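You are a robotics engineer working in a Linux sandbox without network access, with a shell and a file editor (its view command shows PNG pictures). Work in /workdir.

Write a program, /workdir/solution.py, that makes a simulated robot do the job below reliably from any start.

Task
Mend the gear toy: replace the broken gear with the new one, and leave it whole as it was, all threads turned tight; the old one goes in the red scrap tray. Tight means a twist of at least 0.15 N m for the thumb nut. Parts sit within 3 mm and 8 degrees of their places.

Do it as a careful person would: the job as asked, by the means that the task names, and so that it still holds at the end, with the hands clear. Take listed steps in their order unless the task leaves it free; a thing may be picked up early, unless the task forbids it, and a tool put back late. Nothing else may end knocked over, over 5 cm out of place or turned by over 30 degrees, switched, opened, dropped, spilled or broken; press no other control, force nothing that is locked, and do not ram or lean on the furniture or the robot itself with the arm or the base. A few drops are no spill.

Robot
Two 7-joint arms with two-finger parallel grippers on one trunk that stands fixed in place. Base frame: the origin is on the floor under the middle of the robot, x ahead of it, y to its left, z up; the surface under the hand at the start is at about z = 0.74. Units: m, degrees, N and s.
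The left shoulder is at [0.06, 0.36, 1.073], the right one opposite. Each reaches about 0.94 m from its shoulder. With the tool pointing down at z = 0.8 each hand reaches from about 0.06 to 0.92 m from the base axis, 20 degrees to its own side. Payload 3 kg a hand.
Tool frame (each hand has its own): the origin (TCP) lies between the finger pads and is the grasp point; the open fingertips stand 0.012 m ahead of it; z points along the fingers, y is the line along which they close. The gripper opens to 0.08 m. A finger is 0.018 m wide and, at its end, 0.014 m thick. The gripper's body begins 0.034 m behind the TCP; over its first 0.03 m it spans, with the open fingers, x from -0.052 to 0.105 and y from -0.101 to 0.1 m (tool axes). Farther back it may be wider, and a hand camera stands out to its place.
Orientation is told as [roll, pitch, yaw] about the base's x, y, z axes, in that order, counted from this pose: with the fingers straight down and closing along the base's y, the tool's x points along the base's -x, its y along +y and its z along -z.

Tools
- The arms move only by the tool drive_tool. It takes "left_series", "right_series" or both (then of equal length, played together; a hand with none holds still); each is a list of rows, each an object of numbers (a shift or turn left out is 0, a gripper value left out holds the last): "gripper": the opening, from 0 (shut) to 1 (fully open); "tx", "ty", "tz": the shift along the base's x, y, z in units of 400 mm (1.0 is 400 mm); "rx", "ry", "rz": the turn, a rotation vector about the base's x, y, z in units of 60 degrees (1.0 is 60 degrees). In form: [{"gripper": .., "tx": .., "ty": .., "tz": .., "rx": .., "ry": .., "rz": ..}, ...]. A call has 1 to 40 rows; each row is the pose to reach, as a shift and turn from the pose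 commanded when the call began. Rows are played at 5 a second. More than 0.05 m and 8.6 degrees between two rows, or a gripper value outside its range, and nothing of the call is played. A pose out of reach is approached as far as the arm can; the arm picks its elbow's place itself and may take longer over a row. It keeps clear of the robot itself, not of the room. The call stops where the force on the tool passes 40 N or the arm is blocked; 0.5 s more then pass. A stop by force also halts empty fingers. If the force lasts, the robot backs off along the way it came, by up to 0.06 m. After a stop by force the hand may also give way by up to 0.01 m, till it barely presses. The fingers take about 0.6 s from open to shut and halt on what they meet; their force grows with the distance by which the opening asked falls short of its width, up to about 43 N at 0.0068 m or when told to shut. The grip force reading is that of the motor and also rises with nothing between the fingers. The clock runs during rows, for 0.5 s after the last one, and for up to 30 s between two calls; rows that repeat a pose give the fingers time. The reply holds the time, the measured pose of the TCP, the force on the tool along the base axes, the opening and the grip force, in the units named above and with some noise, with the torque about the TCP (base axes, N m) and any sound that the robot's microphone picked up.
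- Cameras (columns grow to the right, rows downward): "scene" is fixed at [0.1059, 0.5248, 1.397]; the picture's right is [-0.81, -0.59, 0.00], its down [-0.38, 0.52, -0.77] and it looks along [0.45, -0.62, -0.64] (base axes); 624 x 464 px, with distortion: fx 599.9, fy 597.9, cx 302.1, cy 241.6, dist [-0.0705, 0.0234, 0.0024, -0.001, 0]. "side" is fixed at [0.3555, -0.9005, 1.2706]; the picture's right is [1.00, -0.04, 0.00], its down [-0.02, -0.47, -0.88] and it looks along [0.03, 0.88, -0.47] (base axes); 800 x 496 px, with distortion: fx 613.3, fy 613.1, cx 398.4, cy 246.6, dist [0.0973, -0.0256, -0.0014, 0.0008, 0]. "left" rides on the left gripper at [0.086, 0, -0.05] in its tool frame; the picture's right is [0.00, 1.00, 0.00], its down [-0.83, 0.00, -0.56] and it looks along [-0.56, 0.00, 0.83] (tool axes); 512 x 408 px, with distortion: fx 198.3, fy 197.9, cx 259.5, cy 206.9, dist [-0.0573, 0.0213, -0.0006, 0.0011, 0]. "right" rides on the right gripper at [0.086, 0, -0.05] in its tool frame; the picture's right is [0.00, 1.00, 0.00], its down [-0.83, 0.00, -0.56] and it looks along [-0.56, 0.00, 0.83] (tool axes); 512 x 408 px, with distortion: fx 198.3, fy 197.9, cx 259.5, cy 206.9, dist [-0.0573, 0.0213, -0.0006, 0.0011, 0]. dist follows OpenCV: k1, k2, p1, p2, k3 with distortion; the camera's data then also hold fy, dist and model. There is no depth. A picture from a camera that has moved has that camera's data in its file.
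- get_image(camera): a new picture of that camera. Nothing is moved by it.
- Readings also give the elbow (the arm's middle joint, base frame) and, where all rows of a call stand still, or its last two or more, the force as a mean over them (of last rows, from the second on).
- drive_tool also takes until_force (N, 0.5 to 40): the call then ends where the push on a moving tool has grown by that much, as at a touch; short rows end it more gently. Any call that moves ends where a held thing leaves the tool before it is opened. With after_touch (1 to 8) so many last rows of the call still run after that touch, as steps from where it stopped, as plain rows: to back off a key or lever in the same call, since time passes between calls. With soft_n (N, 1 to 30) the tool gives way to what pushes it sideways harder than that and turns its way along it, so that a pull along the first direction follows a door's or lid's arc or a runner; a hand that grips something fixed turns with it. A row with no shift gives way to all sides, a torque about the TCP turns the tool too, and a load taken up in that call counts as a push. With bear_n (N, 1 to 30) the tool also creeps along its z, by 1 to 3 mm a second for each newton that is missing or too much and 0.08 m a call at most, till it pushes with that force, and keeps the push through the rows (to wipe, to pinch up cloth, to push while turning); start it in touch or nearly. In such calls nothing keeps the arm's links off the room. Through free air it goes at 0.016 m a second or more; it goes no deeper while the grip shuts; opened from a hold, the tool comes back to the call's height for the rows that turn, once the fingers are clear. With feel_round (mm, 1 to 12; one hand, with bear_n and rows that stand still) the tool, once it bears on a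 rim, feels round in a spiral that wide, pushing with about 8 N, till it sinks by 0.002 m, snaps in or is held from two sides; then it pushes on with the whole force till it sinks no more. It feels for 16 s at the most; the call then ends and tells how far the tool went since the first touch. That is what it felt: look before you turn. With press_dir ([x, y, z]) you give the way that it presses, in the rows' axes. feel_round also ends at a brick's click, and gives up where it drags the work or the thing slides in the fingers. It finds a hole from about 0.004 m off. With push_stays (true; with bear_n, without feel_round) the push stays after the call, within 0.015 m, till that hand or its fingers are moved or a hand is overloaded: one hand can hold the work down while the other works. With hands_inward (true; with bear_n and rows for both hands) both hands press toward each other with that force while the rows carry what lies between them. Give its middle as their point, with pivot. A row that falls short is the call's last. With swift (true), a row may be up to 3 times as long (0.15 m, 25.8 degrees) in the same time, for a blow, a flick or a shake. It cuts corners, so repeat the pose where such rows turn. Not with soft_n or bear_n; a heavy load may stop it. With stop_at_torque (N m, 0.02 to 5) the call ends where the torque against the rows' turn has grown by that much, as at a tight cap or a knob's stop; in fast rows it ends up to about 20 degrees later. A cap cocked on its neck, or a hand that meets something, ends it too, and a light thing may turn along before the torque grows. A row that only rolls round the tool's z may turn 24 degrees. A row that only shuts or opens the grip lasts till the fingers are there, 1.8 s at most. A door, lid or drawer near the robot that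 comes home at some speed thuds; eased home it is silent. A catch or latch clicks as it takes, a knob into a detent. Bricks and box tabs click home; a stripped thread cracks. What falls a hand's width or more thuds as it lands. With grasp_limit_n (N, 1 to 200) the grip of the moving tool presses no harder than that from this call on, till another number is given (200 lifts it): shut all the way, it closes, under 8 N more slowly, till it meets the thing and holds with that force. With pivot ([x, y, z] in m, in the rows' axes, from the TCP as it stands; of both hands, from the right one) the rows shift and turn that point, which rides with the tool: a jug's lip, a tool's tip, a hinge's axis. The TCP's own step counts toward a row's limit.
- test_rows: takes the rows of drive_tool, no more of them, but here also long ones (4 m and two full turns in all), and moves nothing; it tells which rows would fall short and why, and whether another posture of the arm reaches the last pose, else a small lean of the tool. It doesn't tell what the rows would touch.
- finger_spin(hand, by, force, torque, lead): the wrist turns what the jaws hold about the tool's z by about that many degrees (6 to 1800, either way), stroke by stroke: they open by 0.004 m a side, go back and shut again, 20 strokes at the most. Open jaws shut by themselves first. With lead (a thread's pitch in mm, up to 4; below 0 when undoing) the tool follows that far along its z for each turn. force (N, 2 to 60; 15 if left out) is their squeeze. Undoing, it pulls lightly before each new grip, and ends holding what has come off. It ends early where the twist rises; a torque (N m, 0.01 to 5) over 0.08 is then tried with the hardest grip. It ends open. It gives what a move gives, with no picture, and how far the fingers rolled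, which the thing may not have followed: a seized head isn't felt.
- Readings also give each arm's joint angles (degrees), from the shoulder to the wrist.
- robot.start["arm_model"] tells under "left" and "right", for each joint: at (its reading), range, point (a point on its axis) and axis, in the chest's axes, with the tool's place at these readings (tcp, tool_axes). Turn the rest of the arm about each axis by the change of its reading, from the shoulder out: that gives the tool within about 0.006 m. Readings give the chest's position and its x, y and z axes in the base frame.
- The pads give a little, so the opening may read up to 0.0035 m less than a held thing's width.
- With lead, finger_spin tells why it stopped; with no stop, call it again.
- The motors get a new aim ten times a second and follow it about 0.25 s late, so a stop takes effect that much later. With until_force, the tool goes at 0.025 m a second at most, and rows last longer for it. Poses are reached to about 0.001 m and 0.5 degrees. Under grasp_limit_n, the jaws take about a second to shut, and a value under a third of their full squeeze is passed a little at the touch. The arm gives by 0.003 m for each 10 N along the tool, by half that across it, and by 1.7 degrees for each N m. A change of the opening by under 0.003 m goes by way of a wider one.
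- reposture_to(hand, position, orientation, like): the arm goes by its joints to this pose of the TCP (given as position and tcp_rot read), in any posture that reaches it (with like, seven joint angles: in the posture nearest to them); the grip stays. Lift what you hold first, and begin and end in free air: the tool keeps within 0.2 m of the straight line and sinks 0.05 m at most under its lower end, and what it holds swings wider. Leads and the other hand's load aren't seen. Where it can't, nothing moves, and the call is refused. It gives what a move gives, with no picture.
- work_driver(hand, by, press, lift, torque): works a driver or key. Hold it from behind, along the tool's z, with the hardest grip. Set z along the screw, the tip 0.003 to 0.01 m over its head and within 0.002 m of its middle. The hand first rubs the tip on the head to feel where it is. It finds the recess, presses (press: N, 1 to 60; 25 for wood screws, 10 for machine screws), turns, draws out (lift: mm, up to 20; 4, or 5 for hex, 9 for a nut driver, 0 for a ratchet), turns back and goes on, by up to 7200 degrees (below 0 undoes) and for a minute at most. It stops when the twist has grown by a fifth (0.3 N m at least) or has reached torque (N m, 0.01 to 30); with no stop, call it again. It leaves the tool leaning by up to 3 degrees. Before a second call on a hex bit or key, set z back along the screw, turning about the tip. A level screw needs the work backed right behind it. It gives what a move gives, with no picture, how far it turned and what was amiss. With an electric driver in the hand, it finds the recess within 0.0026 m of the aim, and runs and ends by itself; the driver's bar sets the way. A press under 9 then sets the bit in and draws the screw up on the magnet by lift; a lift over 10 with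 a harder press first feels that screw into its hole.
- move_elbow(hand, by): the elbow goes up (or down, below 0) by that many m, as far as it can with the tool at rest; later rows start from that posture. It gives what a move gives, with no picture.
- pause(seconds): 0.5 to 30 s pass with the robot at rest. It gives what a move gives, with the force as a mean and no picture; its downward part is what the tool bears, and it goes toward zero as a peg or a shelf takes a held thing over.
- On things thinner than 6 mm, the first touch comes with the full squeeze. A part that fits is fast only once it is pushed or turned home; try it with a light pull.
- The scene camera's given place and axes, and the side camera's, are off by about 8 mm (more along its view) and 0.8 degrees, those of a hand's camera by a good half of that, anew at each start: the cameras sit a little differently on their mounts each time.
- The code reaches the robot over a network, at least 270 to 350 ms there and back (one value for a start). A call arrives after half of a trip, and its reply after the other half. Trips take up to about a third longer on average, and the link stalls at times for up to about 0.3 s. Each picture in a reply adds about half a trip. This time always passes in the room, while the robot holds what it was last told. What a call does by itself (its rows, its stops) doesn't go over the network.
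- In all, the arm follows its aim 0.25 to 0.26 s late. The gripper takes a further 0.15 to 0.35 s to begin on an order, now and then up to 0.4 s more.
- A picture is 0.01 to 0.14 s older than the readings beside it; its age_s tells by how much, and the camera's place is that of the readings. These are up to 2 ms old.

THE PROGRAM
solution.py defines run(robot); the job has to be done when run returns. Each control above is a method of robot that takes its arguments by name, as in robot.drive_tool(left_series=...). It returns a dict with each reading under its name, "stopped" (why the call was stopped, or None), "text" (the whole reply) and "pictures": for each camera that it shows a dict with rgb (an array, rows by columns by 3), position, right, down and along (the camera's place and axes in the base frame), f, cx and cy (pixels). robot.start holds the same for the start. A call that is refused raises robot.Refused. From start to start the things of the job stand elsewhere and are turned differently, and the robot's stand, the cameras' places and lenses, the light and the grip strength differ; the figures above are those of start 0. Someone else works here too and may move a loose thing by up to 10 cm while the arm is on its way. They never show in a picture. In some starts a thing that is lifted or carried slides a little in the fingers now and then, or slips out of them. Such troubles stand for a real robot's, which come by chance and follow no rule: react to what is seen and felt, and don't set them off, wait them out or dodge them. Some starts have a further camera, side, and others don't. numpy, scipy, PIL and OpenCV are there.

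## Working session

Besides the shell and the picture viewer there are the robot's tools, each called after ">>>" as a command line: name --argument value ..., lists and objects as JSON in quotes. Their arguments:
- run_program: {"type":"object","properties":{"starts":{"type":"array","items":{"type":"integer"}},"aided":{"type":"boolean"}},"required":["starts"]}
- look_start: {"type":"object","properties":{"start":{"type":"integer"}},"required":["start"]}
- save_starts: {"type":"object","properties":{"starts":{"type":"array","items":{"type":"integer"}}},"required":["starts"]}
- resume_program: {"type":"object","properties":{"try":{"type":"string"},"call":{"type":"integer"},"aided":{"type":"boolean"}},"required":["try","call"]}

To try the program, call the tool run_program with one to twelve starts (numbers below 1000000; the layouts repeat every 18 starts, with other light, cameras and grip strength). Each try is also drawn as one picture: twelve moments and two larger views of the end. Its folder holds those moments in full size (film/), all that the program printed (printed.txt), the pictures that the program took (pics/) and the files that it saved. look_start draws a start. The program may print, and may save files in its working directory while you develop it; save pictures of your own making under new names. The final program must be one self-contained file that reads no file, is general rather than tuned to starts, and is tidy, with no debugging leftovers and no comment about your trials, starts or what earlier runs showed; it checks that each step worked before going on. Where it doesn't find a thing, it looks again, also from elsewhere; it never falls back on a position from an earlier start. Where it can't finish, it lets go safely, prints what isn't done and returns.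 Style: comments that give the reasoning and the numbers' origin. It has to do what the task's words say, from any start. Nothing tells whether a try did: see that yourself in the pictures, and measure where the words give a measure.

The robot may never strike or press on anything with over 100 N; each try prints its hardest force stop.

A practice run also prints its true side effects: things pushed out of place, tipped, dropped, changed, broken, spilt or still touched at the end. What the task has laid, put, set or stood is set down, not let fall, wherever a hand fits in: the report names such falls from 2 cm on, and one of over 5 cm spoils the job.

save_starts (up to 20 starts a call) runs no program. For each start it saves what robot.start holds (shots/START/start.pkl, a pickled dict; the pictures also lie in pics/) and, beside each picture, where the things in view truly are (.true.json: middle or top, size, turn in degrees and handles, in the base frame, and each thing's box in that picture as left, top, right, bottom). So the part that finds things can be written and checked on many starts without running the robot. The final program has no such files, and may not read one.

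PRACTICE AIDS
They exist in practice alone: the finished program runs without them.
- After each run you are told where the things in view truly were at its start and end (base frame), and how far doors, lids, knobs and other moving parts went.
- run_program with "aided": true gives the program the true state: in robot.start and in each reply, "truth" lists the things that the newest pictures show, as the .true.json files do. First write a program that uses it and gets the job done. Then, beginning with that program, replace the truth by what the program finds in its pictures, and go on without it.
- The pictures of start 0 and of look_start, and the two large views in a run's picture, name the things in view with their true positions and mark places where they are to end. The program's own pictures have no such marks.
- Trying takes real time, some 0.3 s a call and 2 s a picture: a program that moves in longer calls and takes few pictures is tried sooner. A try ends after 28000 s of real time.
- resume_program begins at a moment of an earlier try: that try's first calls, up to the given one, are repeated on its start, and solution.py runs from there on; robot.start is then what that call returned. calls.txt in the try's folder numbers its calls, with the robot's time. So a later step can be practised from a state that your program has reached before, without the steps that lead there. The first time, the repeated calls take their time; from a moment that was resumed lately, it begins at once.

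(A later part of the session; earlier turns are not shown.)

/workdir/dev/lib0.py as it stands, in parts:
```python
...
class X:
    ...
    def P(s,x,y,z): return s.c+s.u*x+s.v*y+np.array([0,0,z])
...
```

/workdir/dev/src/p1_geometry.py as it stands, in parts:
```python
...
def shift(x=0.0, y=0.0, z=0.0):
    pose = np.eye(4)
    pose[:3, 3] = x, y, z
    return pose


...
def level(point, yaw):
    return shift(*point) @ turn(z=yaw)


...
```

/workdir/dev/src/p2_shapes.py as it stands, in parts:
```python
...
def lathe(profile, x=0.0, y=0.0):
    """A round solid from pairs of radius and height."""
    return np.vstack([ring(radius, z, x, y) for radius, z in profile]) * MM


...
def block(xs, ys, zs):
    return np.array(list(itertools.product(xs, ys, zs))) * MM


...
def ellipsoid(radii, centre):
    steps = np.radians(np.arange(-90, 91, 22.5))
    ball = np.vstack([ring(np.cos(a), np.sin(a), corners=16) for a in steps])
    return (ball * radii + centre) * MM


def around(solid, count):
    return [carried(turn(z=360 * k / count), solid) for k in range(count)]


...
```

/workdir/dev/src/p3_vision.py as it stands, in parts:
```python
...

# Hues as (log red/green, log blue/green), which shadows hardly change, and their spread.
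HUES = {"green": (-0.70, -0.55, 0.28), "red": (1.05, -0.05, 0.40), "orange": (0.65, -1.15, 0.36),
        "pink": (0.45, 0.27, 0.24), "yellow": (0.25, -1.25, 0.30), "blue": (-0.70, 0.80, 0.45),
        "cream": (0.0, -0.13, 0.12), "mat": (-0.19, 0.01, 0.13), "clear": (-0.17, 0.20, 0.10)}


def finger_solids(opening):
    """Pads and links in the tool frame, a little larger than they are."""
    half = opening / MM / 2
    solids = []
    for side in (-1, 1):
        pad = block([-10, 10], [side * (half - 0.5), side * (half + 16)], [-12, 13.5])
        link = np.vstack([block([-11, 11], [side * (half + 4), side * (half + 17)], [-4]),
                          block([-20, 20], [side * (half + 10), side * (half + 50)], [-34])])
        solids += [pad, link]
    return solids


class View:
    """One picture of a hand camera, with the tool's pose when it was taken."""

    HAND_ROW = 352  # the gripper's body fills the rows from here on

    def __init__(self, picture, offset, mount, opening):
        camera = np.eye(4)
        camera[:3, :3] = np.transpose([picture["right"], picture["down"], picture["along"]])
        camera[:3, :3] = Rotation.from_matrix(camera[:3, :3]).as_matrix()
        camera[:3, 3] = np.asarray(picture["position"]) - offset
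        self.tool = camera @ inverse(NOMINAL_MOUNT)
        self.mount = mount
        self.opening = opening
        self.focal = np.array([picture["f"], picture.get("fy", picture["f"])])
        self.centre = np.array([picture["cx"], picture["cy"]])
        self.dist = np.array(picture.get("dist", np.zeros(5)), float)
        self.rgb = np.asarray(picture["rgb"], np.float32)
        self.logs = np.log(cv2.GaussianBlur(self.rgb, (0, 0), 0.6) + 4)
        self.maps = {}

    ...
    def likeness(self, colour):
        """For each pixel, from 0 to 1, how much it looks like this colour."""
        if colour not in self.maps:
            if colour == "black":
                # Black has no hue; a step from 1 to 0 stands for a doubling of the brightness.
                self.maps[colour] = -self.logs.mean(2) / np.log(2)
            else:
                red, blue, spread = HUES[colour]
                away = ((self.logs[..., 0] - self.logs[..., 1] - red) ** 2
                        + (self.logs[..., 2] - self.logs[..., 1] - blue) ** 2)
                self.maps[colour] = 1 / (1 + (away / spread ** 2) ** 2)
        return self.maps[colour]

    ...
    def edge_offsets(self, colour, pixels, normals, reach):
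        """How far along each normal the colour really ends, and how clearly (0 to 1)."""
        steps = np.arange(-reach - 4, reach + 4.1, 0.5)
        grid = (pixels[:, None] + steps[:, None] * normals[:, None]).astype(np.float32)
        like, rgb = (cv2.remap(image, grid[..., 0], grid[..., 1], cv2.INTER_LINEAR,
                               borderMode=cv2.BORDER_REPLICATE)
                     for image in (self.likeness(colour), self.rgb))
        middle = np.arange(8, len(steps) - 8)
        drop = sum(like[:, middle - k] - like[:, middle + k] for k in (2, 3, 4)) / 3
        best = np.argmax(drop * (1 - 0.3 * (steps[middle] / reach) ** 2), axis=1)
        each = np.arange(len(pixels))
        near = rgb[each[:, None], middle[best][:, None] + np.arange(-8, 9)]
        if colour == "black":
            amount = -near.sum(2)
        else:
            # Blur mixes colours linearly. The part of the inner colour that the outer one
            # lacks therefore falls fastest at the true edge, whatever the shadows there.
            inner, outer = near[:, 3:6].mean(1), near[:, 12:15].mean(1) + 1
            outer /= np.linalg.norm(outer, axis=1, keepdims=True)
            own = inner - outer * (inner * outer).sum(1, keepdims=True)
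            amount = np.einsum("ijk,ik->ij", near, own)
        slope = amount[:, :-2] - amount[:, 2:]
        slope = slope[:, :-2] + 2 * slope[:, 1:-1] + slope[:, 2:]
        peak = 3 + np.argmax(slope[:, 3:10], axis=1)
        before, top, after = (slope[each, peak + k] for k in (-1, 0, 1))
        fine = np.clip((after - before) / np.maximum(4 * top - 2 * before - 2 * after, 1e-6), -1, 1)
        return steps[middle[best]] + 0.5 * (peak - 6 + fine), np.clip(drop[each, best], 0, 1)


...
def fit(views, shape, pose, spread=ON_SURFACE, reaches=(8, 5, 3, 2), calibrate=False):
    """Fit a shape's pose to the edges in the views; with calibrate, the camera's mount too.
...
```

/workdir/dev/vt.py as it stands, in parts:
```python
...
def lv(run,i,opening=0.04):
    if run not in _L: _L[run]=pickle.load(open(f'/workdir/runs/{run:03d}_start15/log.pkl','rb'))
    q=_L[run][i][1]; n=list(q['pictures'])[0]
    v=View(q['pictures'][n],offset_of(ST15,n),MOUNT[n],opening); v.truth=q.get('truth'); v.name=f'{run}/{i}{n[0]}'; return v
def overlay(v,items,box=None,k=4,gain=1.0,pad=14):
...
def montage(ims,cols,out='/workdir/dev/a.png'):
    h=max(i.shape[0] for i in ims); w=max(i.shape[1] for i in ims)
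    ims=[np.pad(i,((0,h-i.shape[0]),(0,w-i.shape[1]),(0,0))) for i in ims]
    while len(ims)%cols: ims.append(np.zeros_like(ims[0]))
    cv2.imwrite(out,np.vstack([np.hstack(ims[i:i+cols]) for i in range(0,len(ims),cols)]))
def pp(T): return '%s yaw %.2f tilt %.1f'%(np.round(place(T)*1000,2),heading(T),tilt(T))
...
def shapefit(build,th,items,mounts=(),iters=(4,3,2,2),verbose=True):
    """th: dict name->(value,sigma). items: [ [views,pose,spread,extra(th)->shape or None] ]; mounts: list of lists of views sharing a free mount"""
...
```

View /workdir/dev/a.png

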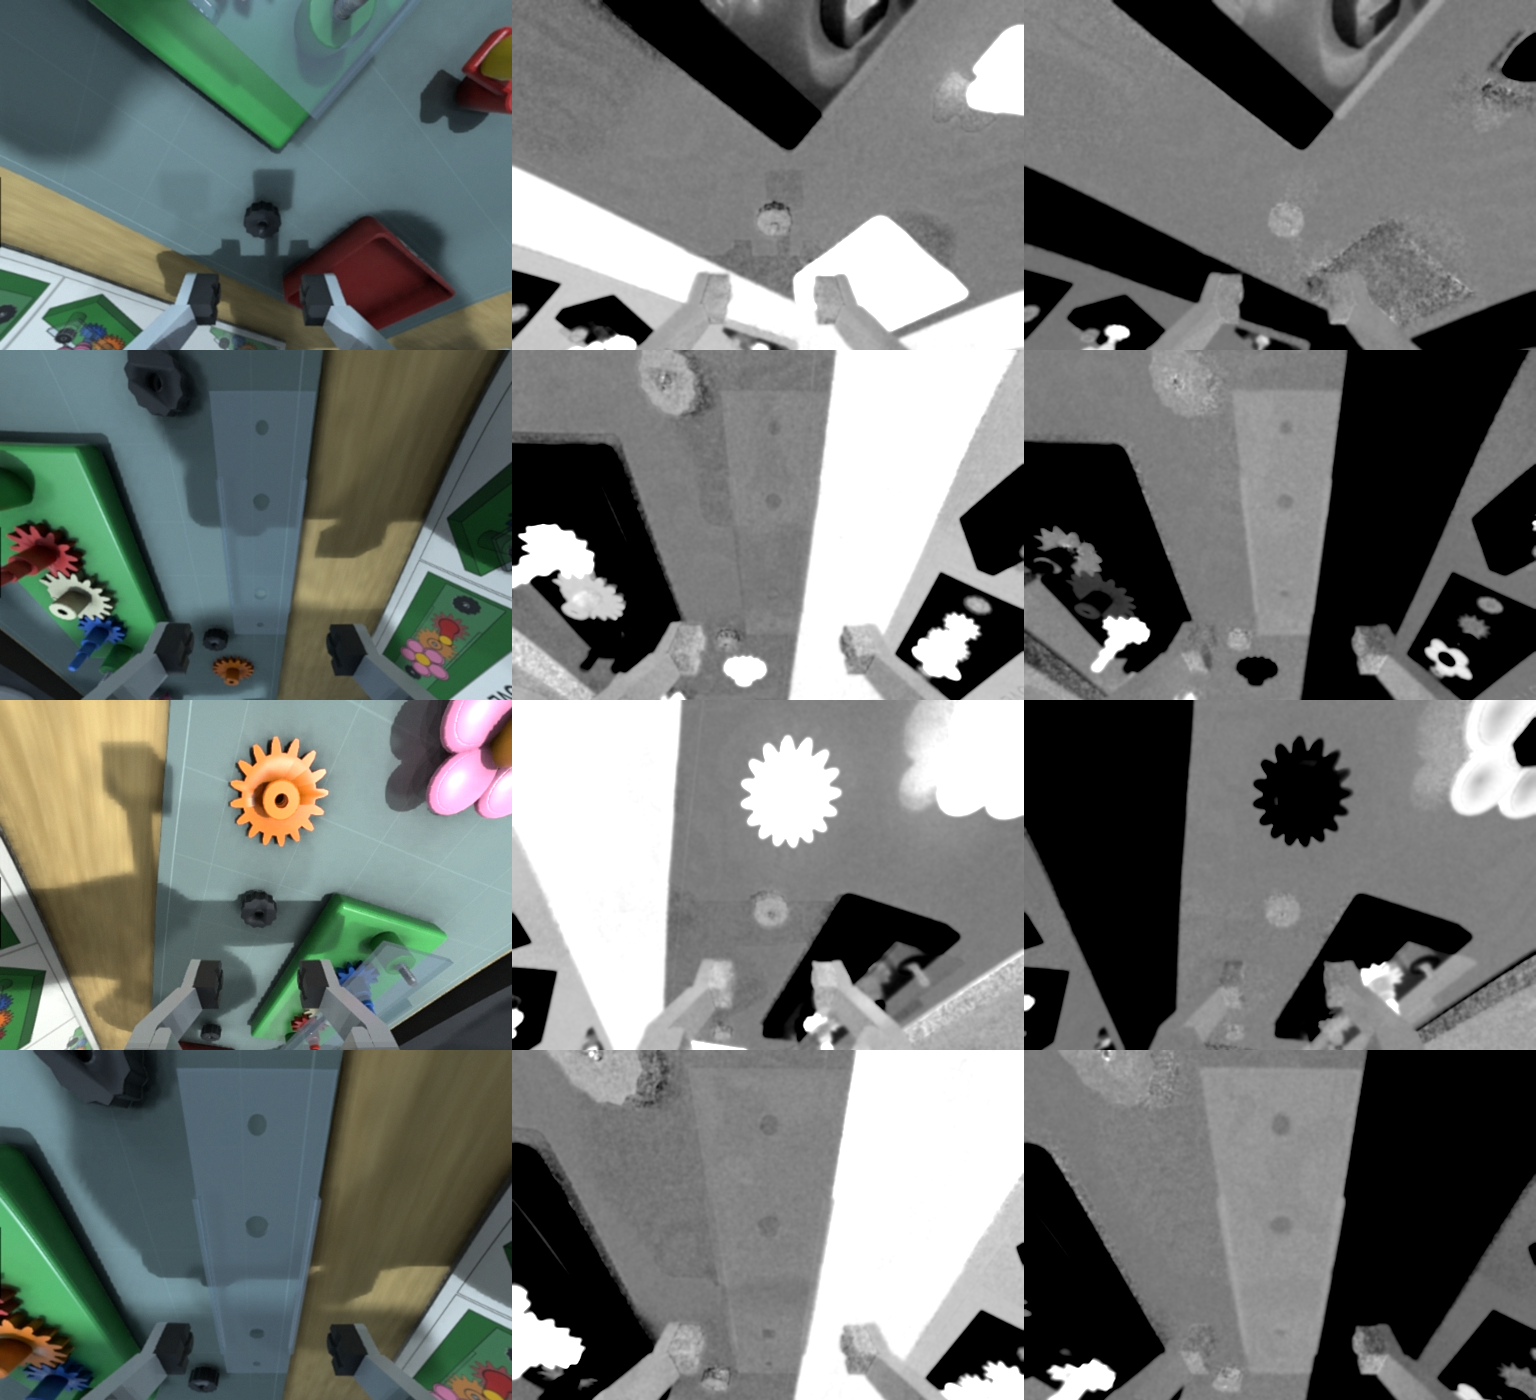

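```bash
cd /workdir; python3 - <<'E'
import re
p='dev/src/p3_vision.py'; s=open(p).read()
a=s.index('# Hues as'); b=s.index('def finger_solids')
s=s[:a]+'''# Hues as (log red/green, log blue/green), which shadows hardly change, and their spread.
# Each picture's colour cast is first taken out by giving the mat its usual hue.
MAT_HUE = np.array([-0.19, 0.01])
HUES = {"green": (-0.70, -0.55, 0.28), "red": (1.05, -0.05, 0.40), "orange": (0.65, -1.15, 0.36),
        "pink": (0.45, 0.27, 0.24), "yellow": (0.25, -1.25, 0.30), "blue": (-0.70, 0.80, 0.45),
        "cream": (0.0, -0.13, 0.12), "wood": (0.17, -0.50, 0.17), "mat": (*MAT_HUE, 0.075),
        "clear": (-0.17, 0.11, 0.065), "black": (-0.10, 0.12, 0.095)}


def hues(rgb, blur):
    logs = np.log(cv2.GaussianBlur(rgb, (0, 0), blur) + 4)
    return logs[..., ::2] - logs[..., 1:2]


def balanced(rgb):
    """The picture with the commonest hue near the mat's made equal to it."""
    near = hues(rgb, 1.5)[:View.HAND_ROW:3, ::3].reshape(-1, 2) - MAT_HUE
    counts, reds, blues = np.histogram2d(*near.T, bins=40, range=[[-0.13, 0.13], [-0.13, 0.13]])
    red, blue = np.unravel_index(cv2.GaussianBlur(counts, (0, 0), 2).argmax(), counts.shape)
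    return rgb * np.exp(-np.float32([reds[red:red + 2].mean(), 0, blues[blue:blue + 2].mean()]))


'''+s[b:]
s=s.replace('''        self.rgb = np.asarray(picture["rgb"], np.float32)
        self.logs = np.log(cv2.GaussianBlur(self.rgb, (0, 0), 0.6) + 4)
''','''        self.rgb = balanced(np.asarray(picture["rgb"], np.float32))
''')
a=s.index('            if colour == "black":\n                # Black has'); b=s.index('        return self.maps[colour]')
s=s[:a]+'''            red, blue, spread = HUES[colour]
            # A hue that differs only faintly from its neighbours needs more smoothing.
            away = ((hues(self.rgb, 0.6 if spread > 0.1 else 1.2) - [red, blue]) ** 2).sum(2)
            self.maps[colour] = np.float32(1 / (1 + (away / spread ** 2) ** 2))
'''+s[b:]
open(p,'w').write(s)
E
cat > dev/t5.py <<'E'
exec(open('/workdir/dev/vt.py').read())
def maps(v):
    g=lambda a:cv2.cvtColor(np.clip(a*255,0,255).astype(np.uint8),cv2.COLOR_GRAY2BGR)[:350]
    return [np.clip(v.rgb[...,::-1]*1.3,0,255).astype(np.uint8)[:350],g(v.likeness('clear')),g(v.likeness('black'))]
montage(sum([maps(lv(*a)) for a in [(28,1),(30,1),(28,6),(32,0)]],[]),3)
E
python3 dev/t5.py
```

```text
(no output)
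```

View /workdir/dev/a.png

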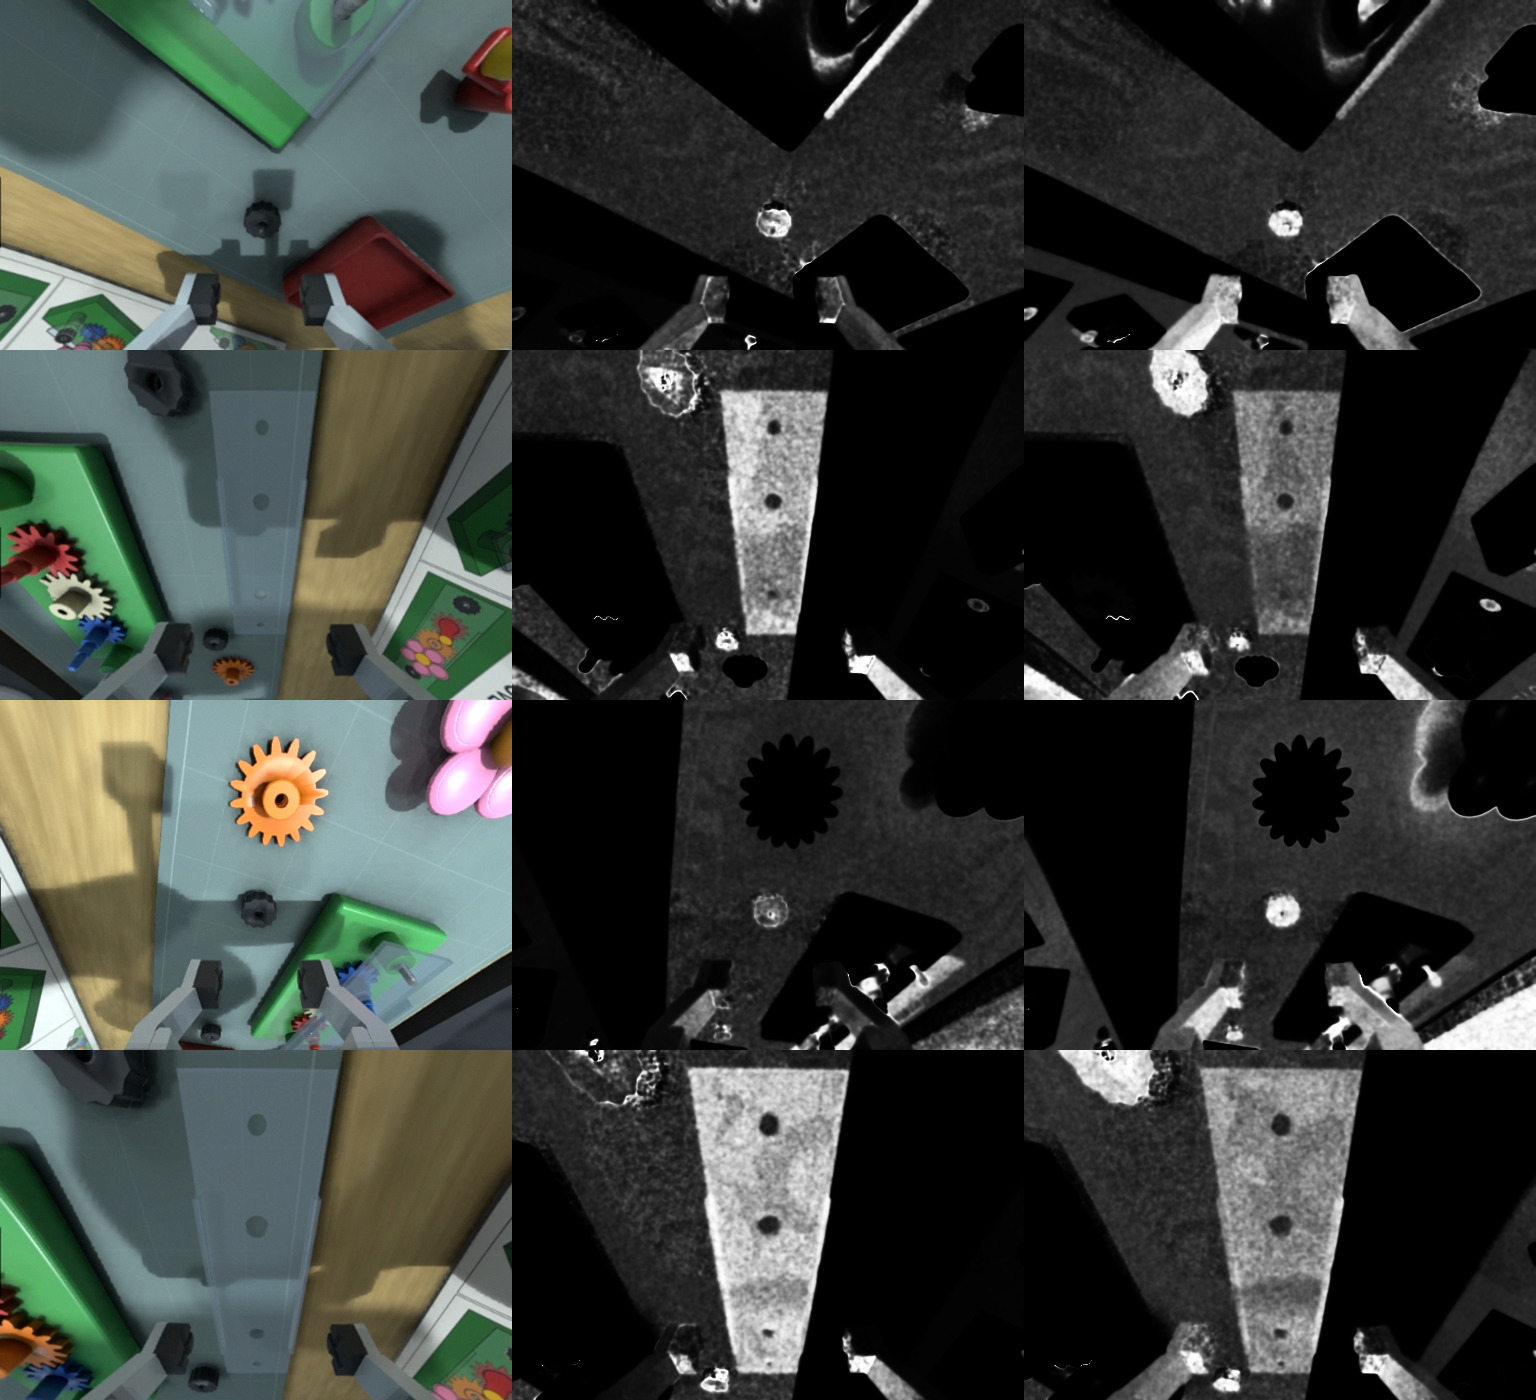

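```bash
cd /workdir; python3 - <<'E'
p='dev/src/p3_vision.py'; s=open(p).read()
s=s.replace('''        like, rgb = (cv2.remap(image, grid[..., 0], grid[..., 1], cv2.INTER_LINEAR,
                               borderMode=cv2.BORDER_REPLICATE)
                     for image in (self.likeness(colour), self.rgb))
''','''        like, rgb = (cv2.remap(image, grid[..., 0], grid[..., 1], cv2.INTER_LINEAR,
                               borderMode=cv2.BORDER_REPLICATE)
                     for image in (self.likeness(colour), self.rgb))
        if colour == "black":
            # Its unlit sides have no hue to speak of, so each halving of the light counts too.
            like = 0.4 * like - 0.7 * np.log2(rgb.mean(2) + 4)
''')
open(p,'w').write(s)
E
cat > dev/t6.py <<'E'
exec(open('/workdir/dev/vt.py').read())
def crank(P):
    return [("red",[rod(P['r'],0,P['h']),block([0,P['al']],[-P['aw'],P['aw']],[P['a0'],P['a1']])]),
            ("yellow",[lathe([(P['k0'],P['a1']),(P['k1'],P['kz']-7),(P['k1']-.3,P['kz']-2.5),(P['k1']-2.5,P['kz'])],P['kx'])])]
th=dict(r=(11,.3),h=(26,.3),al=(33,.3),aw=(6.5,1),a0=(15,3),a1=(22,3),k0=(5.5,1),k1=(7,1),kz=(44,.3),kx=(26,1))
V=[lv(33,0),lv(33,1),lv(11,6),lv(28,1,.04)]
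T=level([.3402,.0809,.749],-74)
items=[[V,T,(3,3,0,0,0,5)],[[lv(33,2,.021)],shift(0,0,.07)@T,(3,3,.3,1,1,5)]]
S=shapefit(crank,th,items,iters=(6,4,3,2,2))
ims=[overlay(v,S[:1],k=380,gain=1.4) for v in V]
def flower(P):
    return [("pink",[rod(P['s'],0,P['pz'])]+around(ellipsoid([P['pa'],P['pb'],P['pc']],[P['px'],0,P['pz']]),5)),
            ("yellow",[lathe([(P['k0'],P['k0z']),(P['k1'],P['kz']-6),(P['k1']-.3,P['kz']-2.2),(P['k1']-2.2,P['kz'])])])]
th=dict(s=(7,.3),pz=(18,4),pa=(13,2),pb=(13,2),pc=(3,1),px=(22,2),k0=(10,1),k0z=(21,3),k1=(10.3,.5),kz=(38,.3))
V=[lv(33,8),lv(33,9),lv(33,10),lv(28,2),lv(11,2),lv(28,6)]
best=max(((fit(V[:2],flower({k:v[0] for k,v in th.items()}),level([.412,-.2915,.749],y))) for y in (-75,-57,-39,-21)),key=lambda a:a[1]); print(pp(best[0]),best[1])
S=shapefit(flower,th,[[V,best[0],(3,3,0,0,0,5)]],iters=(6,4,3,2,2))
ims+=[overlay(v,S[:1],k=380,gain=1.2) for v in V[:4]]
nut=lambda P:[('black',[lathe([(P['r0'],0),(P['r'],P['z0']),(P['r'],P['h'])])])]
V=[lv(28,1,.04),lv(30,1,.068),lv(29,0,.068),lv(32,0,.068)];V2=[lv(28,6),lv(29,0,.068),lv(30,1,.068),lv(31,2)]
S=shapefit(nut,dict(r=(12.6,.5),r0=(12,2),z0=(2,2),h=(14,.3)),[[V,level([.476,.042,.749],0),(3,3,0,0,0,0)],[V2,level([.481,-.165,.749],0),(3,3,0,0,0,0)]],iters=(4,3,2,2))
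ims+=[overlay(V[0],S[:1],k=380,gain=2),overlay(V[1],S[:1],k=380,gain=2),overlay(V2[0],S[1:],k=380,gain=2),overlay(V2[1],S[1:],k=380,gain=2)]
for v in V+V2: 
    r=fit([v],S[0][0],S[v in V2][1]@shift(.002,-.001),(30,30,0,0,0,0),(5,3,2)); print(v.name,pp(r[0]),round(r[1],2))
montage(ims,4)
E
python3 dev/t6.py
```

```text
rms 0.247 inl 0.70 r=10.55(0.06) h=25.82(0.15) al=33.00(0.30) aw=6.70(0.12) a0=15.00(3.00) a1=25.23(0.19) k0=5.47(0.16) k1=7.65(0.15) kz=43.99(0.17) kx=24.74(0.17)
   [340.09  80.32 749.  ] yaw -74.59 tilt 0.0
   [340.66  80.83 818.89] yaw -75.96 tilt 0.4
[ 411.73 -290.1   749.  ] yaw -75.46 tilt 0.0 0.5708568096160889
rms 0.259 inl 0.82 s=7.00(0.20) pz=20.88(0.07) pa=12.86(0.12) pb=13.75(0.08) pc=4.11(0.23) px=21.90(0.11) k0=10.30(0.16) k0z=22.57(0.26) k1=10.51(0.10) kz=37.56(0.16)
   [ 410.97 -290.66  749.  ] yaw -74.97 tilt 0.0
rms 0.310 inl 0.64 r=12.41(0.11) r0=10.37(0.52) z0=2.41(0.31) h=13.67(0.20)
   [476.71  41.57 749.  ] yaw 0.00 tilt 0.0
   [ 480.52 -164.46  749.  ] yaw 0.00 tilt 0.0
28/1l [476.11  41.78 749.  ] yaw 0.00 tilt 0.0 0.98
30/1l [477.25  41.55 749.  ] yaw 0.00 tilt 0.0 0.45
29/0l [477.04  41.36 749.  ] yaw 0.00 tilt 0.0 0.69
32/0l [478.5   41.32 749.  ] yaw 0.00 tilt 0.0 0.25
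28/6r [ 481.11 -164.43  749.  ] yaw 0.00 tilt 0.0 0.81
29/0l [ 480.15 -164.37  749.  ] yaw 0.00 tilt 0.0 1.0
30/1l [ 480.72 -162.58  749.  ] yaw 0.00 tilt 0.0 0.85
31/2r [ 480.52 -164.74  749.  ] yaw 0.00 tilt 0.0 0.88
```

View /workdir/dev/a.png

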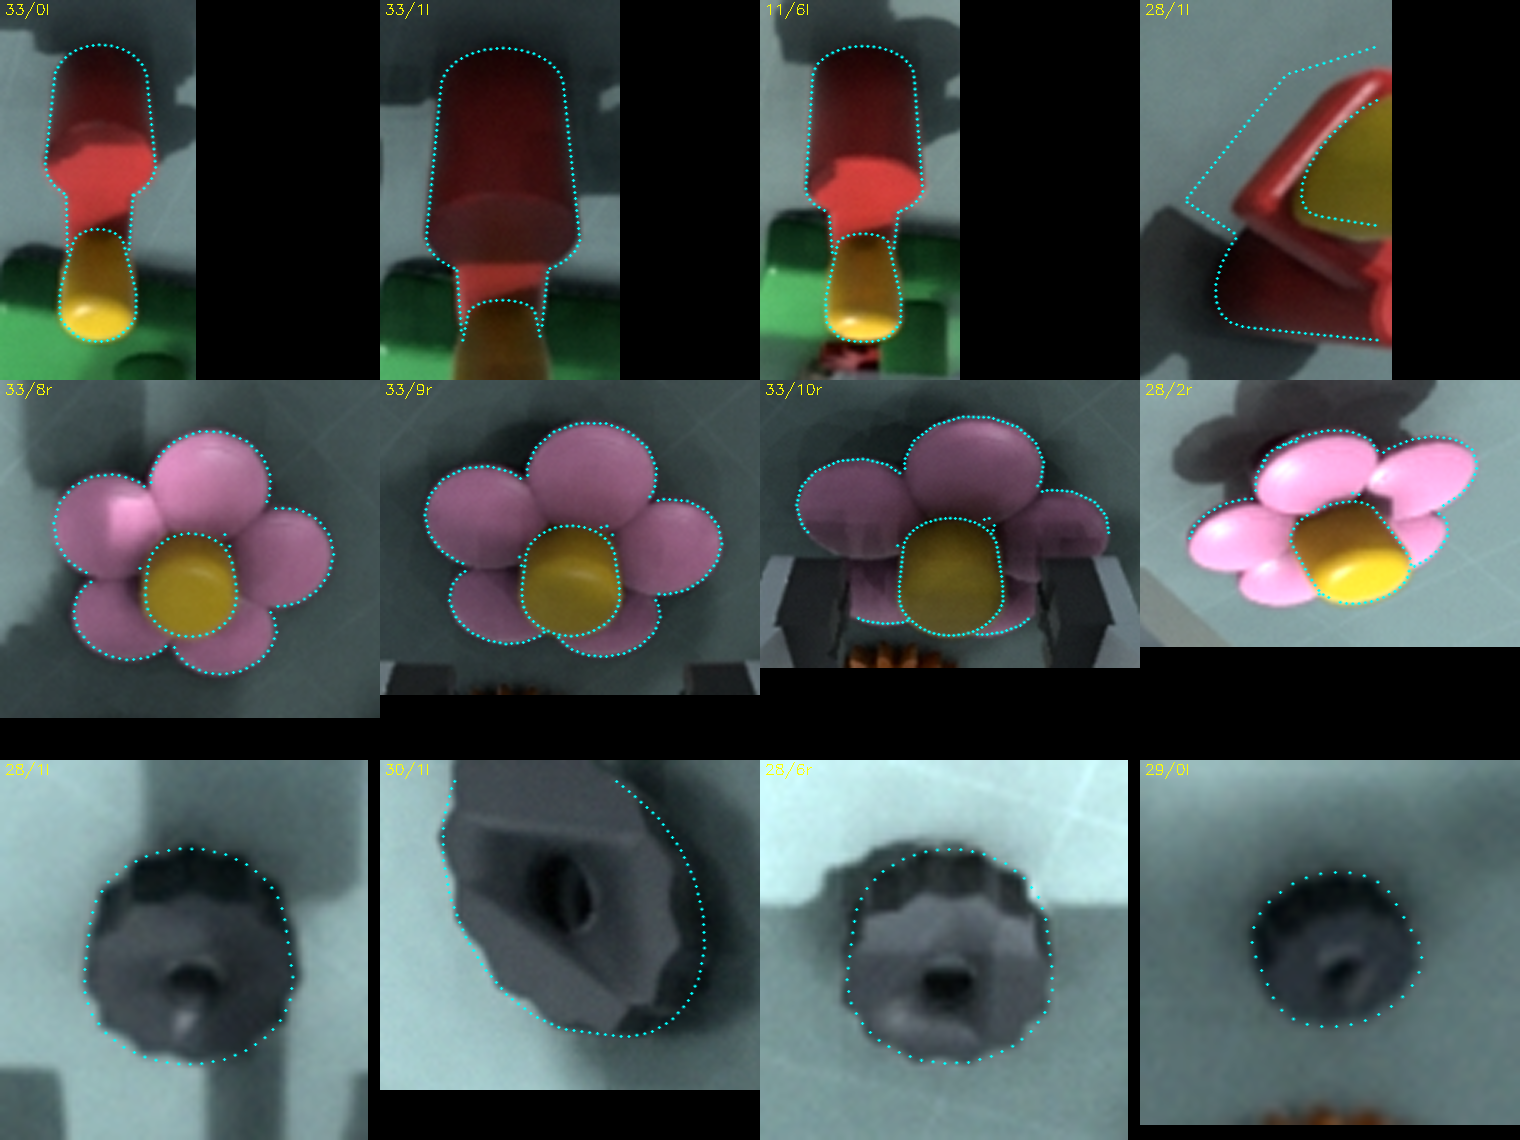

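```bash
cd /workdir; for r in 023 024 025 026 027 028; do echo "== $r"; sed -n '/^def run/,$p' runs/${r}_start15/solution.py | cut -c1-260; echo --; cut -c1-170 runs/${r}_start15/printed.txt | head -32; done
```

```text
== 023
def run(robot):
    x=X(robot,(0.3817,-0.0900),-89.6); a,b,P,yaw=x.a,x.b,x.P,x.yaw; S=model(robot)
    def st(h,tag):
        l=h.last; n=h.n; print(tag,l['clock'],l[n+'_position'],l.get(n+'_mean force',l[n+'_force']),l[n+'_ft_torque'][2],l[n+'_grip_width'],(l['stopped'] or '')[:30])
    p0=np.array([0.3813,-0.0054,0.829]); R=b.R
    for off in ([0,0.0025],[0,0.0015],[0,0.0008],[0,0]):
        fine(b,p0+[off[0],off[1],0],R,n=3); st(b,'over %s'%off)
        rel(b,[0,0,-0.012],step=0.001,until_force=2); rel(b,[0,0,0],hold=2); st(b,'  down')
        if off[1]: b.go([b.p[0],b.p[1],0.831])
    print(nutpos(x,b,0))
    for i in range(7):
        rel(b,[0,0,-0.0003]) if 0 else None
        stroke(b,-286); st(b,'stroke')
        if i in (0,1,3,6): print(nutpos(x,b,0)[0][0])
    grip(b,0,grasp_limit_n=15)
    for i in range(4):
        drive(b,[dict(rz=-7*k/60,tz=-0.001*7*k/360/.4) for k in range(1,11)],stop_at_torque=0.06); st(b,'seat'); print(b.last['left_tcp_rot'])
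        if b.last['stopped']: break
    print(nutpos(x,b,0))
--
over [0, 0.0025] 191.7 [0.3819, -0.002, 0.8296] [0.2, 0.6, -0.7] 0.0 0.0253 
  down 194.9 [0.3827, -0.0027, 0.8272] [0.22, 0.18, 0.33] 0.0 0.0253 
over [0, 0.0015] 199.7 [0.3815, -0.0043, 0.8291] [-1.4, -0.1, -0.3] -0.02 0.0253 
  down 202.8 [0.3811, -0.0042, 0.8258] [0.21, -0.39, -0.03] -0.02 0.0253 
over [0, 0.0008] 207.5 [0.3817, -0.0047, 0.8289] [-0.3, -0.4, -0.2] 0.01 0.0253 
  down 211.7 [0.3818, -0.0048, 0.822] [-0.23, 0.03, 0.17] -0.02 0.0253 
over [0, 0] 216.5 [0.3813, -0.0051, 0.8283] [0.0, 0.1, 0.1] 0.06 0.0253 
  down 219.5 [0.3816, -0.0045, 0.8268] [-0.03, 0.31, 0.11] -0.01 0.0253 
([([0.381, -0.005, 0.812], -49.0, 2), ([0.383, -0.171, 0.801], -89.0, 0)], [([0.382, -0.087, 0.777], -89.0)])
stroke 226.7 [0.3812, -0.0047, 0.8259] [-0.8, -0.2, -0.1] 0.02 0.0331 
([0.381, -0.003, 0.807], 26.0, 0)
stroke 230.3 [0.3816, -0.0052, 0.826] [-8.3, 1.4, 16.6] -0.04 0.0147 stopped in row 8 (left hand): 
([0.382, -0.005, 0.807], -86.0, 0)
stroke 234.5 [0.3802, -0.0057, 0.826] [-1.2, 0.1, 0.4] -0.01 0.0 stopped in row 11 (left hand):
stroke 236.6 [0.3804, -0.0053, 0.8261] [0.5, -0.4, -0.2] -0.02 0.0 
([0.382, -0.005, 0.806], -156.0, 0)
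stroke 238.2 [0.3804, -0.0053, 0.8261] [0.0, 0.5, 0.6] -0.01 0.0 
stroke 239.5 [0.3804, -0.0053, 0.8261] [-0.5, -0.3, 0.3] 0.01 0.0 
stroke 240.8 [0.3804, -0.0053, 0.8261] [0.2, 0.5, -0.1] -0.02 0.0 
([0.382, -0.005, 0.806], -156.0, 0)
seat 243.3 [0.3804, -0.0053, 0.8261] [-0.5, -0.1, -0.8] 0.0 0.0 
[0.8, 0.1, 53.1]
seat 244.3 [0.3804, -0.0053, 0.8261] [0.2, -1.1, 1.2] 0.03 0.0 
[0.8, 0.1, 53.1]
seat 245.4 [0.3804, -0.0053, 0.8261] [-1.0, 0.6, -0.2] -0.01 0.0 
[0.8, 0.1, 53.1]
seat 246.5 [0.3804, -0.0053, 0.8261] [0.0, 1.0, -0.5] 0.01 0.0 
[0.8, 0.1, 53.1]
([([0.382, -0.005, 0.806], -156.0, 0), ([0.383, -0.173, 0.801], -90.0, 0)], [([0.383, -0.089, 0.777], -90.0)])
== 024
def run(robot):
    x=X(robot,(0.3817,-0.0900),-89.6); a,b,P,yaw=x.a,x.b,x.P,x.yaw; S=model(robot)
    def st(h,tag):
        l=h.last; n=h.n; print(tag,l['clock'],l[n+'_position'],l.get(n+'_mean force',l[n+'_force']),l[n+'_ft_torque'][2],l[n+'_grip_width'],(l['stopped'] or '')[:30])
    p0=np.array([0.3813,-0.0054,0.829]); R=b.R
    fine(b,p0,R,n=2); st(b,'over')
    rel(b,[0,0,-0.012],step=0.001,until_force=3); short(b.last); rel(b,[0,0,0],hold=2); st(b,'  down')
    if b.p[2]>0.8235: return
    print(nutpos(x,b,0))
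    for i in range(6):
        stroke(b,-286); st(b,'stroke')
        if b.last['stopped']: return
        if i in (0,1,3,5): print(nutpos(x,b,0)[0][0])
    for k in range(3):
        grip(b,0,grasp_limit_n=15); y0=J(b)[6]
        drive(b,[dict(rz=-7*k/60,tz=-0.001*7*k/360/.4) for k in range(1,40)],stop_at_torque=0.06); st(b,'seat'); print(b.last['left_tcp_rot']); short(b.last)
        print(nutpos(x,b,0)[0][0])
        if J(b)[6]>-140: break
        grip(b,0.033); turn(b,273)
    for k in range(12):
        drive(b,[dict(rz=-3/60)]*3); print(b.last['left_tcp_rot'][2],b.last['left_ft_torque'][2],end=' | ')
        if abs(b.last['left_ft_torque'][2])>0.25: break
    print(nutpos(x,b,0))
--
over 190.5 [0.3814, -0.0055, 0.8293] [-0.1, -0.2, -0.2] -0.02 0.0253 
left joints allow a turn about the tool's z of: [340.0, -70.0]
stopped in row 9 (left hand): the force on the tool changed by as much as was asked; the commanded pose now lies on the row's line, as far along as the tool got
  down 194.6 [0.3809, -0.0047, 0.8219] [-0.06, 0.04, -0.09] 0.0 0.0253 
([([0.381, -0.005, 0.807], -50.0, 0), ([0.383, -0.173, 0.801], -89.0, 0)], [([0.382, -0.089, 0.777], -89.0)])
stroke 201.7 [0.3812, -0.0056, 0.8217] [0.8, 0.5, 0.5] -0.01 0.0334 
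([0.382, -0.005, 0.806], 26.0, 0)
stroke 209.4 [0.381, -0.0053, 0.8212] [-0.1, 0.9, -0.5] 0.01 0.0329 
([0.381, -0.005, 0.805], 99.0, 0)
stroke 217.3 [0.3813, -0.0067, 0.8208] [0.3, -1.1, -0.3] 0.01 0.0329 
stroke 224.7 [0.3817, -0.0048, 0.8197] [-0.2, 0.5, 0.3] -0.03 0.0328 
([0.381, -0.005, 0.804], -112.0, 0)
stroke 232.4 [0.3819, -0.0058, 0.8186] [0.3, 0.1, 0.5] -0.03 0.033 
stroke 239.8 [0.3813, -0.0057, 0.8173] [-0.4, -0.3, 0.3] 0.0 0.0327 
([0.382, -0.005, 0.802], 37.0, 0)
seat 251.4 [0.381, -0.0058, 0.817] [-1.7, -2.6, -0.1] 0.0 0.025 
[0.0, 0.3, 125.2]
left joints allow a turn about the tool's z of: [70.0, -350.0]
([0.38, -0.005, 0.801], 124.0, 0)
seat 264.9 [0.3814, -0.0053, 0.8159] [-0.6, 0.5, 0.9] 0.02 0.0252 stopped in row 26 (left hand):
[0.0, 0.2, -133.5]
left joints allow a turn about the tool's z of: [170.0, -250.0]
stopped in row 26 (left hand): the torque grew by the amount asked; the commanded pose is now the measured one
([0.381, -0.005, 0.801], -48.0, 0)
-136.7 0.02 | -139.5 0.05 | -142.3 0.0 | -145.4 0.07 | -148.4 0.05 | -151.3 0.07 | -154.4 0.08 | -157.3 0.06 | -160.4 0.03 | -163.5 -0.04 | -166.4 0.01 | -169.3 0.06 | ([
== 025
def run(robot):
    x=X(robot,(0.3817,-0.0900),-89.6); a,b,P,yaw=x.a,x.b,x.P,x.yaw; S=model(robot)
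    def st(h,tag):
        l=h.last; n=h.n; print(tag,l['clock'],l[n+'_position'],l.get(n+'_mean force',l[n+'_force']),l[n+'_ft_torque'][2],l[n+'_grip_width'],l[n+'_grip_force'],(l['stopped'] or '')[:30])
    grip(b,0.033); b.go([0.3815,-0.0053,0.816],tool(-80),astep=8.5); fine(b,[0.3815,-0.0053,0.8085],tool(-80),n=2)
    drive(b,[dict(gripper=0),{},{},{}],grasp_limit_n=200); st(b,'grip'); print(b.last['text'][-300:])
    print(nutpos(x,b,0))
    for k in range(16):
        drive(b,[dict(rz=-3/60)]*2); T=[b.last['left_ft_torque'][2]]
        for j in range(2): T.append(robot.pause(seconds=0.5)['left_ft_torque'][2])
        print(b.last['left_tcp_rot'][2],T,b.last['left_grip_width'],end=' | ')
        if k%4==3: print(nutpos(x,b,0)[0][0])
        if np.mean(T)>0.3: break
    print(nutpos(x,b,0))
--
grip 292.5 [0.3814, -0.0054, 0.8088] [0.28, 0.26, 0.38] 0.01 0.0245 28.5 
73
right_grip_force: 0.0
right_joint angles: [-14.4, -31.1, 21.4, 167.2, 16.2, 43.2, -8.1]
right_elbow: [-0.0243, -0.3093, 1.383]
left joints allow a turn about the tool's z of: [220.0, -190.0]
chest position: [-0.0002, -0.0001, 1.0729]
chest axes: [[1.0, 0.0, 0.0], [0.0, 1.0, 0.0], [0.0, 0.0, 1.0]]
([([0.381, -0.005, 0.801], -64.0, 0), ([0.382, -0.173, 0.801], -90.0, 0)], [([0.382, -0.089, 0.777], -90.0)])
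-82.7 [0.11, 0.08, 0.07] 0.0245 | -85.6 [0.12, 0.05, 0.04] 0.0245 | -88.6 [0.11, 0.06, 0.06] 0.0245 | -91.7 [0.13, 0.0, 0.02] 0.0245 | ([0.381, -0.005, 0.802], -76.0, 0)
-94.3 [0.21, 0.15, 0.08] 0.0245 | -97.5 [0.11, 0.08, 0.06] 0.0245 | -100.4 [0.27, 0.09, 0.08] 0.0245 | -103.2 [0.29, 0.12, 0.1] 0.0245 | ([0.381, -0.004, 0.802], -86.0, 0
-106.3 [0.19, 0.16, 0.17] 0.0245 | -109.7 [0.21, 0.1, 0.08] 0.0246 | -112.4 [0.09, 0.07, 0.09] 0.0246 | -115.6 [0.18, 0.14, 0.07] 0.0246 | ([0.381, -0.005, 0.802], -98.0,
-118.5 [0.09, 0.14, 0.07] 0.0246 | -121.4 [0.25, 0.15, 0.03] 0.0246 | -124.7 [0.19, 0.19, 0.1] 0.0246 | -127.6 [0.13, 0.15, 0.1] 0.0246 | ([0.381, -0.006, 0.802], -110.0,
([([0.381, -0.006, 0.802], -110.0, 1), ([0.317, -0.161, 0.802], -112.0, 1)], [([0.349, -0.083, 0.778], -112.0)])
== 026
def run(robot):
    x=X(robot,(0.3817,-0.0900),-89.6); a,b,P,yaw=x.a,x.b,x.P,x.yaw; S=model(robot)
    def st(h,tag):
        l=h.last; n=h.n; print(tag,l['clock'],l[n+'_position'],l.get(n+'_mean force',l[n+'_force']),l[n+'_ft_torque'][2],l[n+'_grip_width'],l[n+'_grip_force'],(l['stopped'] or '')[:30])
    grip(b,0.033); b.go([0.3815,-0.0053,0.816],tool(-80),astep=8.5); fine(b,[0.3815,-0.0053,0.8105],tool(-80),n=2)
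    drive(b,[dict(gripper=0),{},{},{}],grasp_limit_n=200); st(b,'grip')
    rel(b,[0,0,-0.005],step=0.002,hold=2); st(b,'press')
    for k in range(14):
        drive(b,[dict(rz=-3/60),dict(rz=-6/60)]); T=[b.last['left_ft_torque'][2]]
        r=x.snap('n','left'); T.append(r['left_ft_torque'][2]); n=max(truth(r,'thumb nut'),key=lambda t:t['centre'][1]); t=truth(r,'gear toy base')[0]
        print(b.last['left_tcp_rot'][2],T,b.last['left_force'][2],b.last['left_position'][2],n['yaw'],t['yaw'],[l for l in b.last['text'].split('\n') if 'sound' in l or 'crack' in l])
        if np.mean(T)>0.8 or t['yaw']<-100: break
--
grip 292.5 [0.3815, -0.0048, 0.8109] [-0.47, 0.1, 0.2] 0.02 0.0246 29.4 
press 294.3 [0.3816, -0.0048, 0.8109] [-1.53, 2.13, 12.42] 0.03 0.0246 29.0 
Traceback (most recent call last):
  File "solution.py", line 135, in run
    r=x.snap('n','left'); T.append(r['left_ft_torque'][2]); n=max(truth(r,'thumb nut'),key=lambda t:t['centre'][1]); t=truth(r,'gear toy base')[0]
                                   ~^^^^^^^^^^^^^^^^^^
KeyError: 'left_ft_torque'
== 027
def run(robot):
    x=X(robot,(0.3817,-0.0900),-89.6); a,b,P,yaw=x.a,x.b,x.P,x.yaw; S=model(robot)
    def st(h,tag):
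        l=h.last; n=h.n; print(tag,l['clock'],l[n+'_position'],l.get(n+'_mean force',l[n+'_force']),l[n+'_ft_torque'][2],l[n+'_grip_width'],l[n+'_grip_force'],(l['stopped'] or '')[:30])
    grip(b,0.033); b.go([0.3815,-0.0053,0.816],tool(-80),astep=8.5); fine(b,[0.3815,-0.0053,0.8105],tool(-80),n=2)
    drive(b,[dict(gripper=0),{},{},{}],grasp_limit_n=200); st(b,'grip')
    rel(b,[0,0,-0.005],step=0.002,hold=2); st(b,'press')
    for k in range(14):
        drive(b,[dict(rz=-3/60),dict(rz=-6/60)]); T=[b.last['left_ft_torque'][2]]
        T.append(robot.pause(seconds=0.5)['left_ft_torque'][2]); r=x.snap('n','left'); n=max(truth(r,'thumb nut'),key=lambda t:t['centre'][1]); t=truth(r,'gear toy base')[0]
        print(b.last['left_tcp_rot'][2],T,b.last['left_force'][2],b.last['left_position'][2],n['yaw'],t['yaw'],[l for l in b.last['text'].split('\n') if 'sound' in l or 'crack' in l])
        if np.mean(T)>0.8 or t['yaw']<-100: break
--
grip 292.4 [0.3814, -0.0057, 0.8108] [0.32, 0.16, 0.22] 0.0 0.0245 28.2 
press 294.3 [0.3815, -0.0058, 0.8107] [-2.38, 4.23, 13.64] 0.0 0.0245 29.5 
-85.8 [0.2, 0.05] 13.9 0.8107 -70.0 -90.0 []
-91.7 [0.19, 0.05] 13.3 0.8104 -75.0 -90.0 []
-97.4 [0.23, 0.16] 8.7 0.8103 -80.0 -90.0 []
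-103.5 [0.33, 0.16] 9.9 0.8098 -85.0 -90.0 []
-109.8 [0.28, 0.11] 8.9 0.8093 -85.0 -90.0 []
-115.7 [0.23, 0.1] 6.3 0.8086 -86.0 -90.0 []
-121.7 [0.11, 0.07] 6.9 0.8082 -86.0 -90.0 []
-128.0 [0.11, -0.07] 7.8 0.8082 -86.0 -90.0 []
-133.6 [0.35, 0.11] 8.8 0.8082 -87.0 -90.0 []
-139.2 [0.4, 0.16] 9.3 0.8081 -92.0 -91.0 []
-145.4 [0.22, 0.22] 8.3 0.8082 -93.0 -91.0 []
-151.4 [0.22, 0.03] 6.4 0.8082 -94.0 -91.0 []
-157.6 [0.16, 0.04] 7.9 0.8082 -94.0 -91.0 []
-163.7 [0.16, 0.03] 5.9 0.8082 -94.0 -91.0 []
== 028
def run(robot):
    x=X(robot,(0.3820,-0.0892),-89.5); a,b,P,yaw=x.a,x.b,x.P,x.yaw; S=model(robot)
    def st(h,tag):
        l=h.last; n=h.n; print(tag,l['clock'],l[n+'_position'],l.get(n+'_mean force',l[n+'_force']),l[n+'_grip_width'],(l['stopped'] or '')[:20])
    def down(h,p,z,w):
        h.go([p[0],p[1],h.p[2]]); h.go([p[0],p[1],z+0.004]); rel(h,[0,0,-0.012],step=0.002,until_force=3); st(h,'down'); grip(h,w); x.snap('down',h.n); rel(h,[0,0,0.05]); x.snap('parked',h.n)
    down(b,(0.475,0.04),0.771,0.04)
    b.go([0.42,0.22,0.95],tool(0))
    a.last=b.last
    p=P(0.084,0,0.8155)
    rep(a,p+[0,0,0.08],tool(-20),S); a.go(p+[0,0,0.03],grip=0.033); print(J(a))
    turn(a,-150-J(a)[6]); y0=a.last['right_tcp_rot'][2]; print(J(a))
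    fine(a,p,tool(y0),n=3); st(a,'fine')
    grip(a,0,grasp_limit_n=200); rel(a,[0,0,-0.004]); drive(a,[dict(rz=8*k/60) for k in range(1,9)]); st(a,'loosen'); rel(a,[0,0,0.004]); grip(a,0.033); turn(a,-64); fine(a,p,tool(y0),n=2); print(nutpos(x,a,0))
    for i in range(8):
        stroke(a,250,n=11)
        if a.last['stopped']: st(a,'!'); return
    print(J(a))
    stroke(a,250,n=11,back=False); st(a,'last'); print(J(a))
    rel(a,[0,0,0.003],hold=3); st(a,'pull'); print(nutpos(x,a,0))
    if a.last['right_mean force'][2]<-1: return
    rel(a,[0,0,0.025]); x.snap('nut','right')
    down(a,(0.48,-0.165),0.771,0.04)
    a.go([0.45,-0.33,0.95]); b.last=a.last
    b.go(P(0,0,0.90),tool(yaw),grip=0.078); x.snap('cover','left'); fine(b,P(0,0,0.85),tool(yaw),n=1); x.snap('cover','left')
    fine(b,P(0,0,0.798),tool(yaw),n=3); x.snap('cover','left'); drive(b,[dict(gripper=0),{},{}],grasp_limit_n=15); st(b,'cover')
    for i in range(4): rel(b,[0,0,0.005],hold=2); st(b,'lift')
    rel(b,[0,0,0.02]); tr(x.snap('cover','left'),('gear cover','gear toy base'))
--
down 192.4 [0.4764, 0.042, 0.7709] [-0.5, -0.3, 0.0] 0.0253 stopped in row 5 (le
[29.7, 0.1, 0.4, 160.8, 0.2, 19.3, 49.8]
[129.8, 72.9, -85.8, 153.6, 86.1, 72.8, 118.5]
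fine 211.1 [0.3834, -0.1729, 0.8157] [0.9, 0.3, 0.4] 0.0327 
loosen 216.0 [0.3831, -0.1727, 0.8157] [-3.4, -1.1, 11.8] 0.0245 
([([0.476, 0.042, 0.756], -50.0, 0), ([0.383, -0.173, 0.801], -26.0, 0)], [([0.382, -0.089, 0.777], -89.0)])
[128.1, 73.9, -81.3, 152.9, 90.2, 71.8, 118.3]
last 282.5 [0.3824, -0.1731, 0.8223] [-0.2, 1.0, 0.5] 0.0251 
[128.2, 74.1, -81.5, 153.0, 90.3, 72.1, -132.6]
pull 284.1 [0.3824, -0.173, 0.8247] [-0.14, -0.04, -0.01] 0.0251 
([([0.476, 0.042, 0.756], -50.0, 0), ([0.382, -0.173, 0.811], 61.0, 0)], [([0.381, -0.089, 0.777], -89.0)])
down 290.5 [0.4804, -0.1641, 0.7702] [-0.4, 0.3, -0.3] 0.0251 stopped in row 5 (ri
SHORT [0.002 0.023 0.004] [34.3, 12.9, 18.3, 130.0, -6.6, 38.0, -25.5]
left hand out of reach, approached as far as the arm can: row 12 (row 12: the arm would meet the other arm; short by 0.022 m and 7.0 degrees)
left joints allow a turn about the tool's z of: [220.0, 0.0]
```

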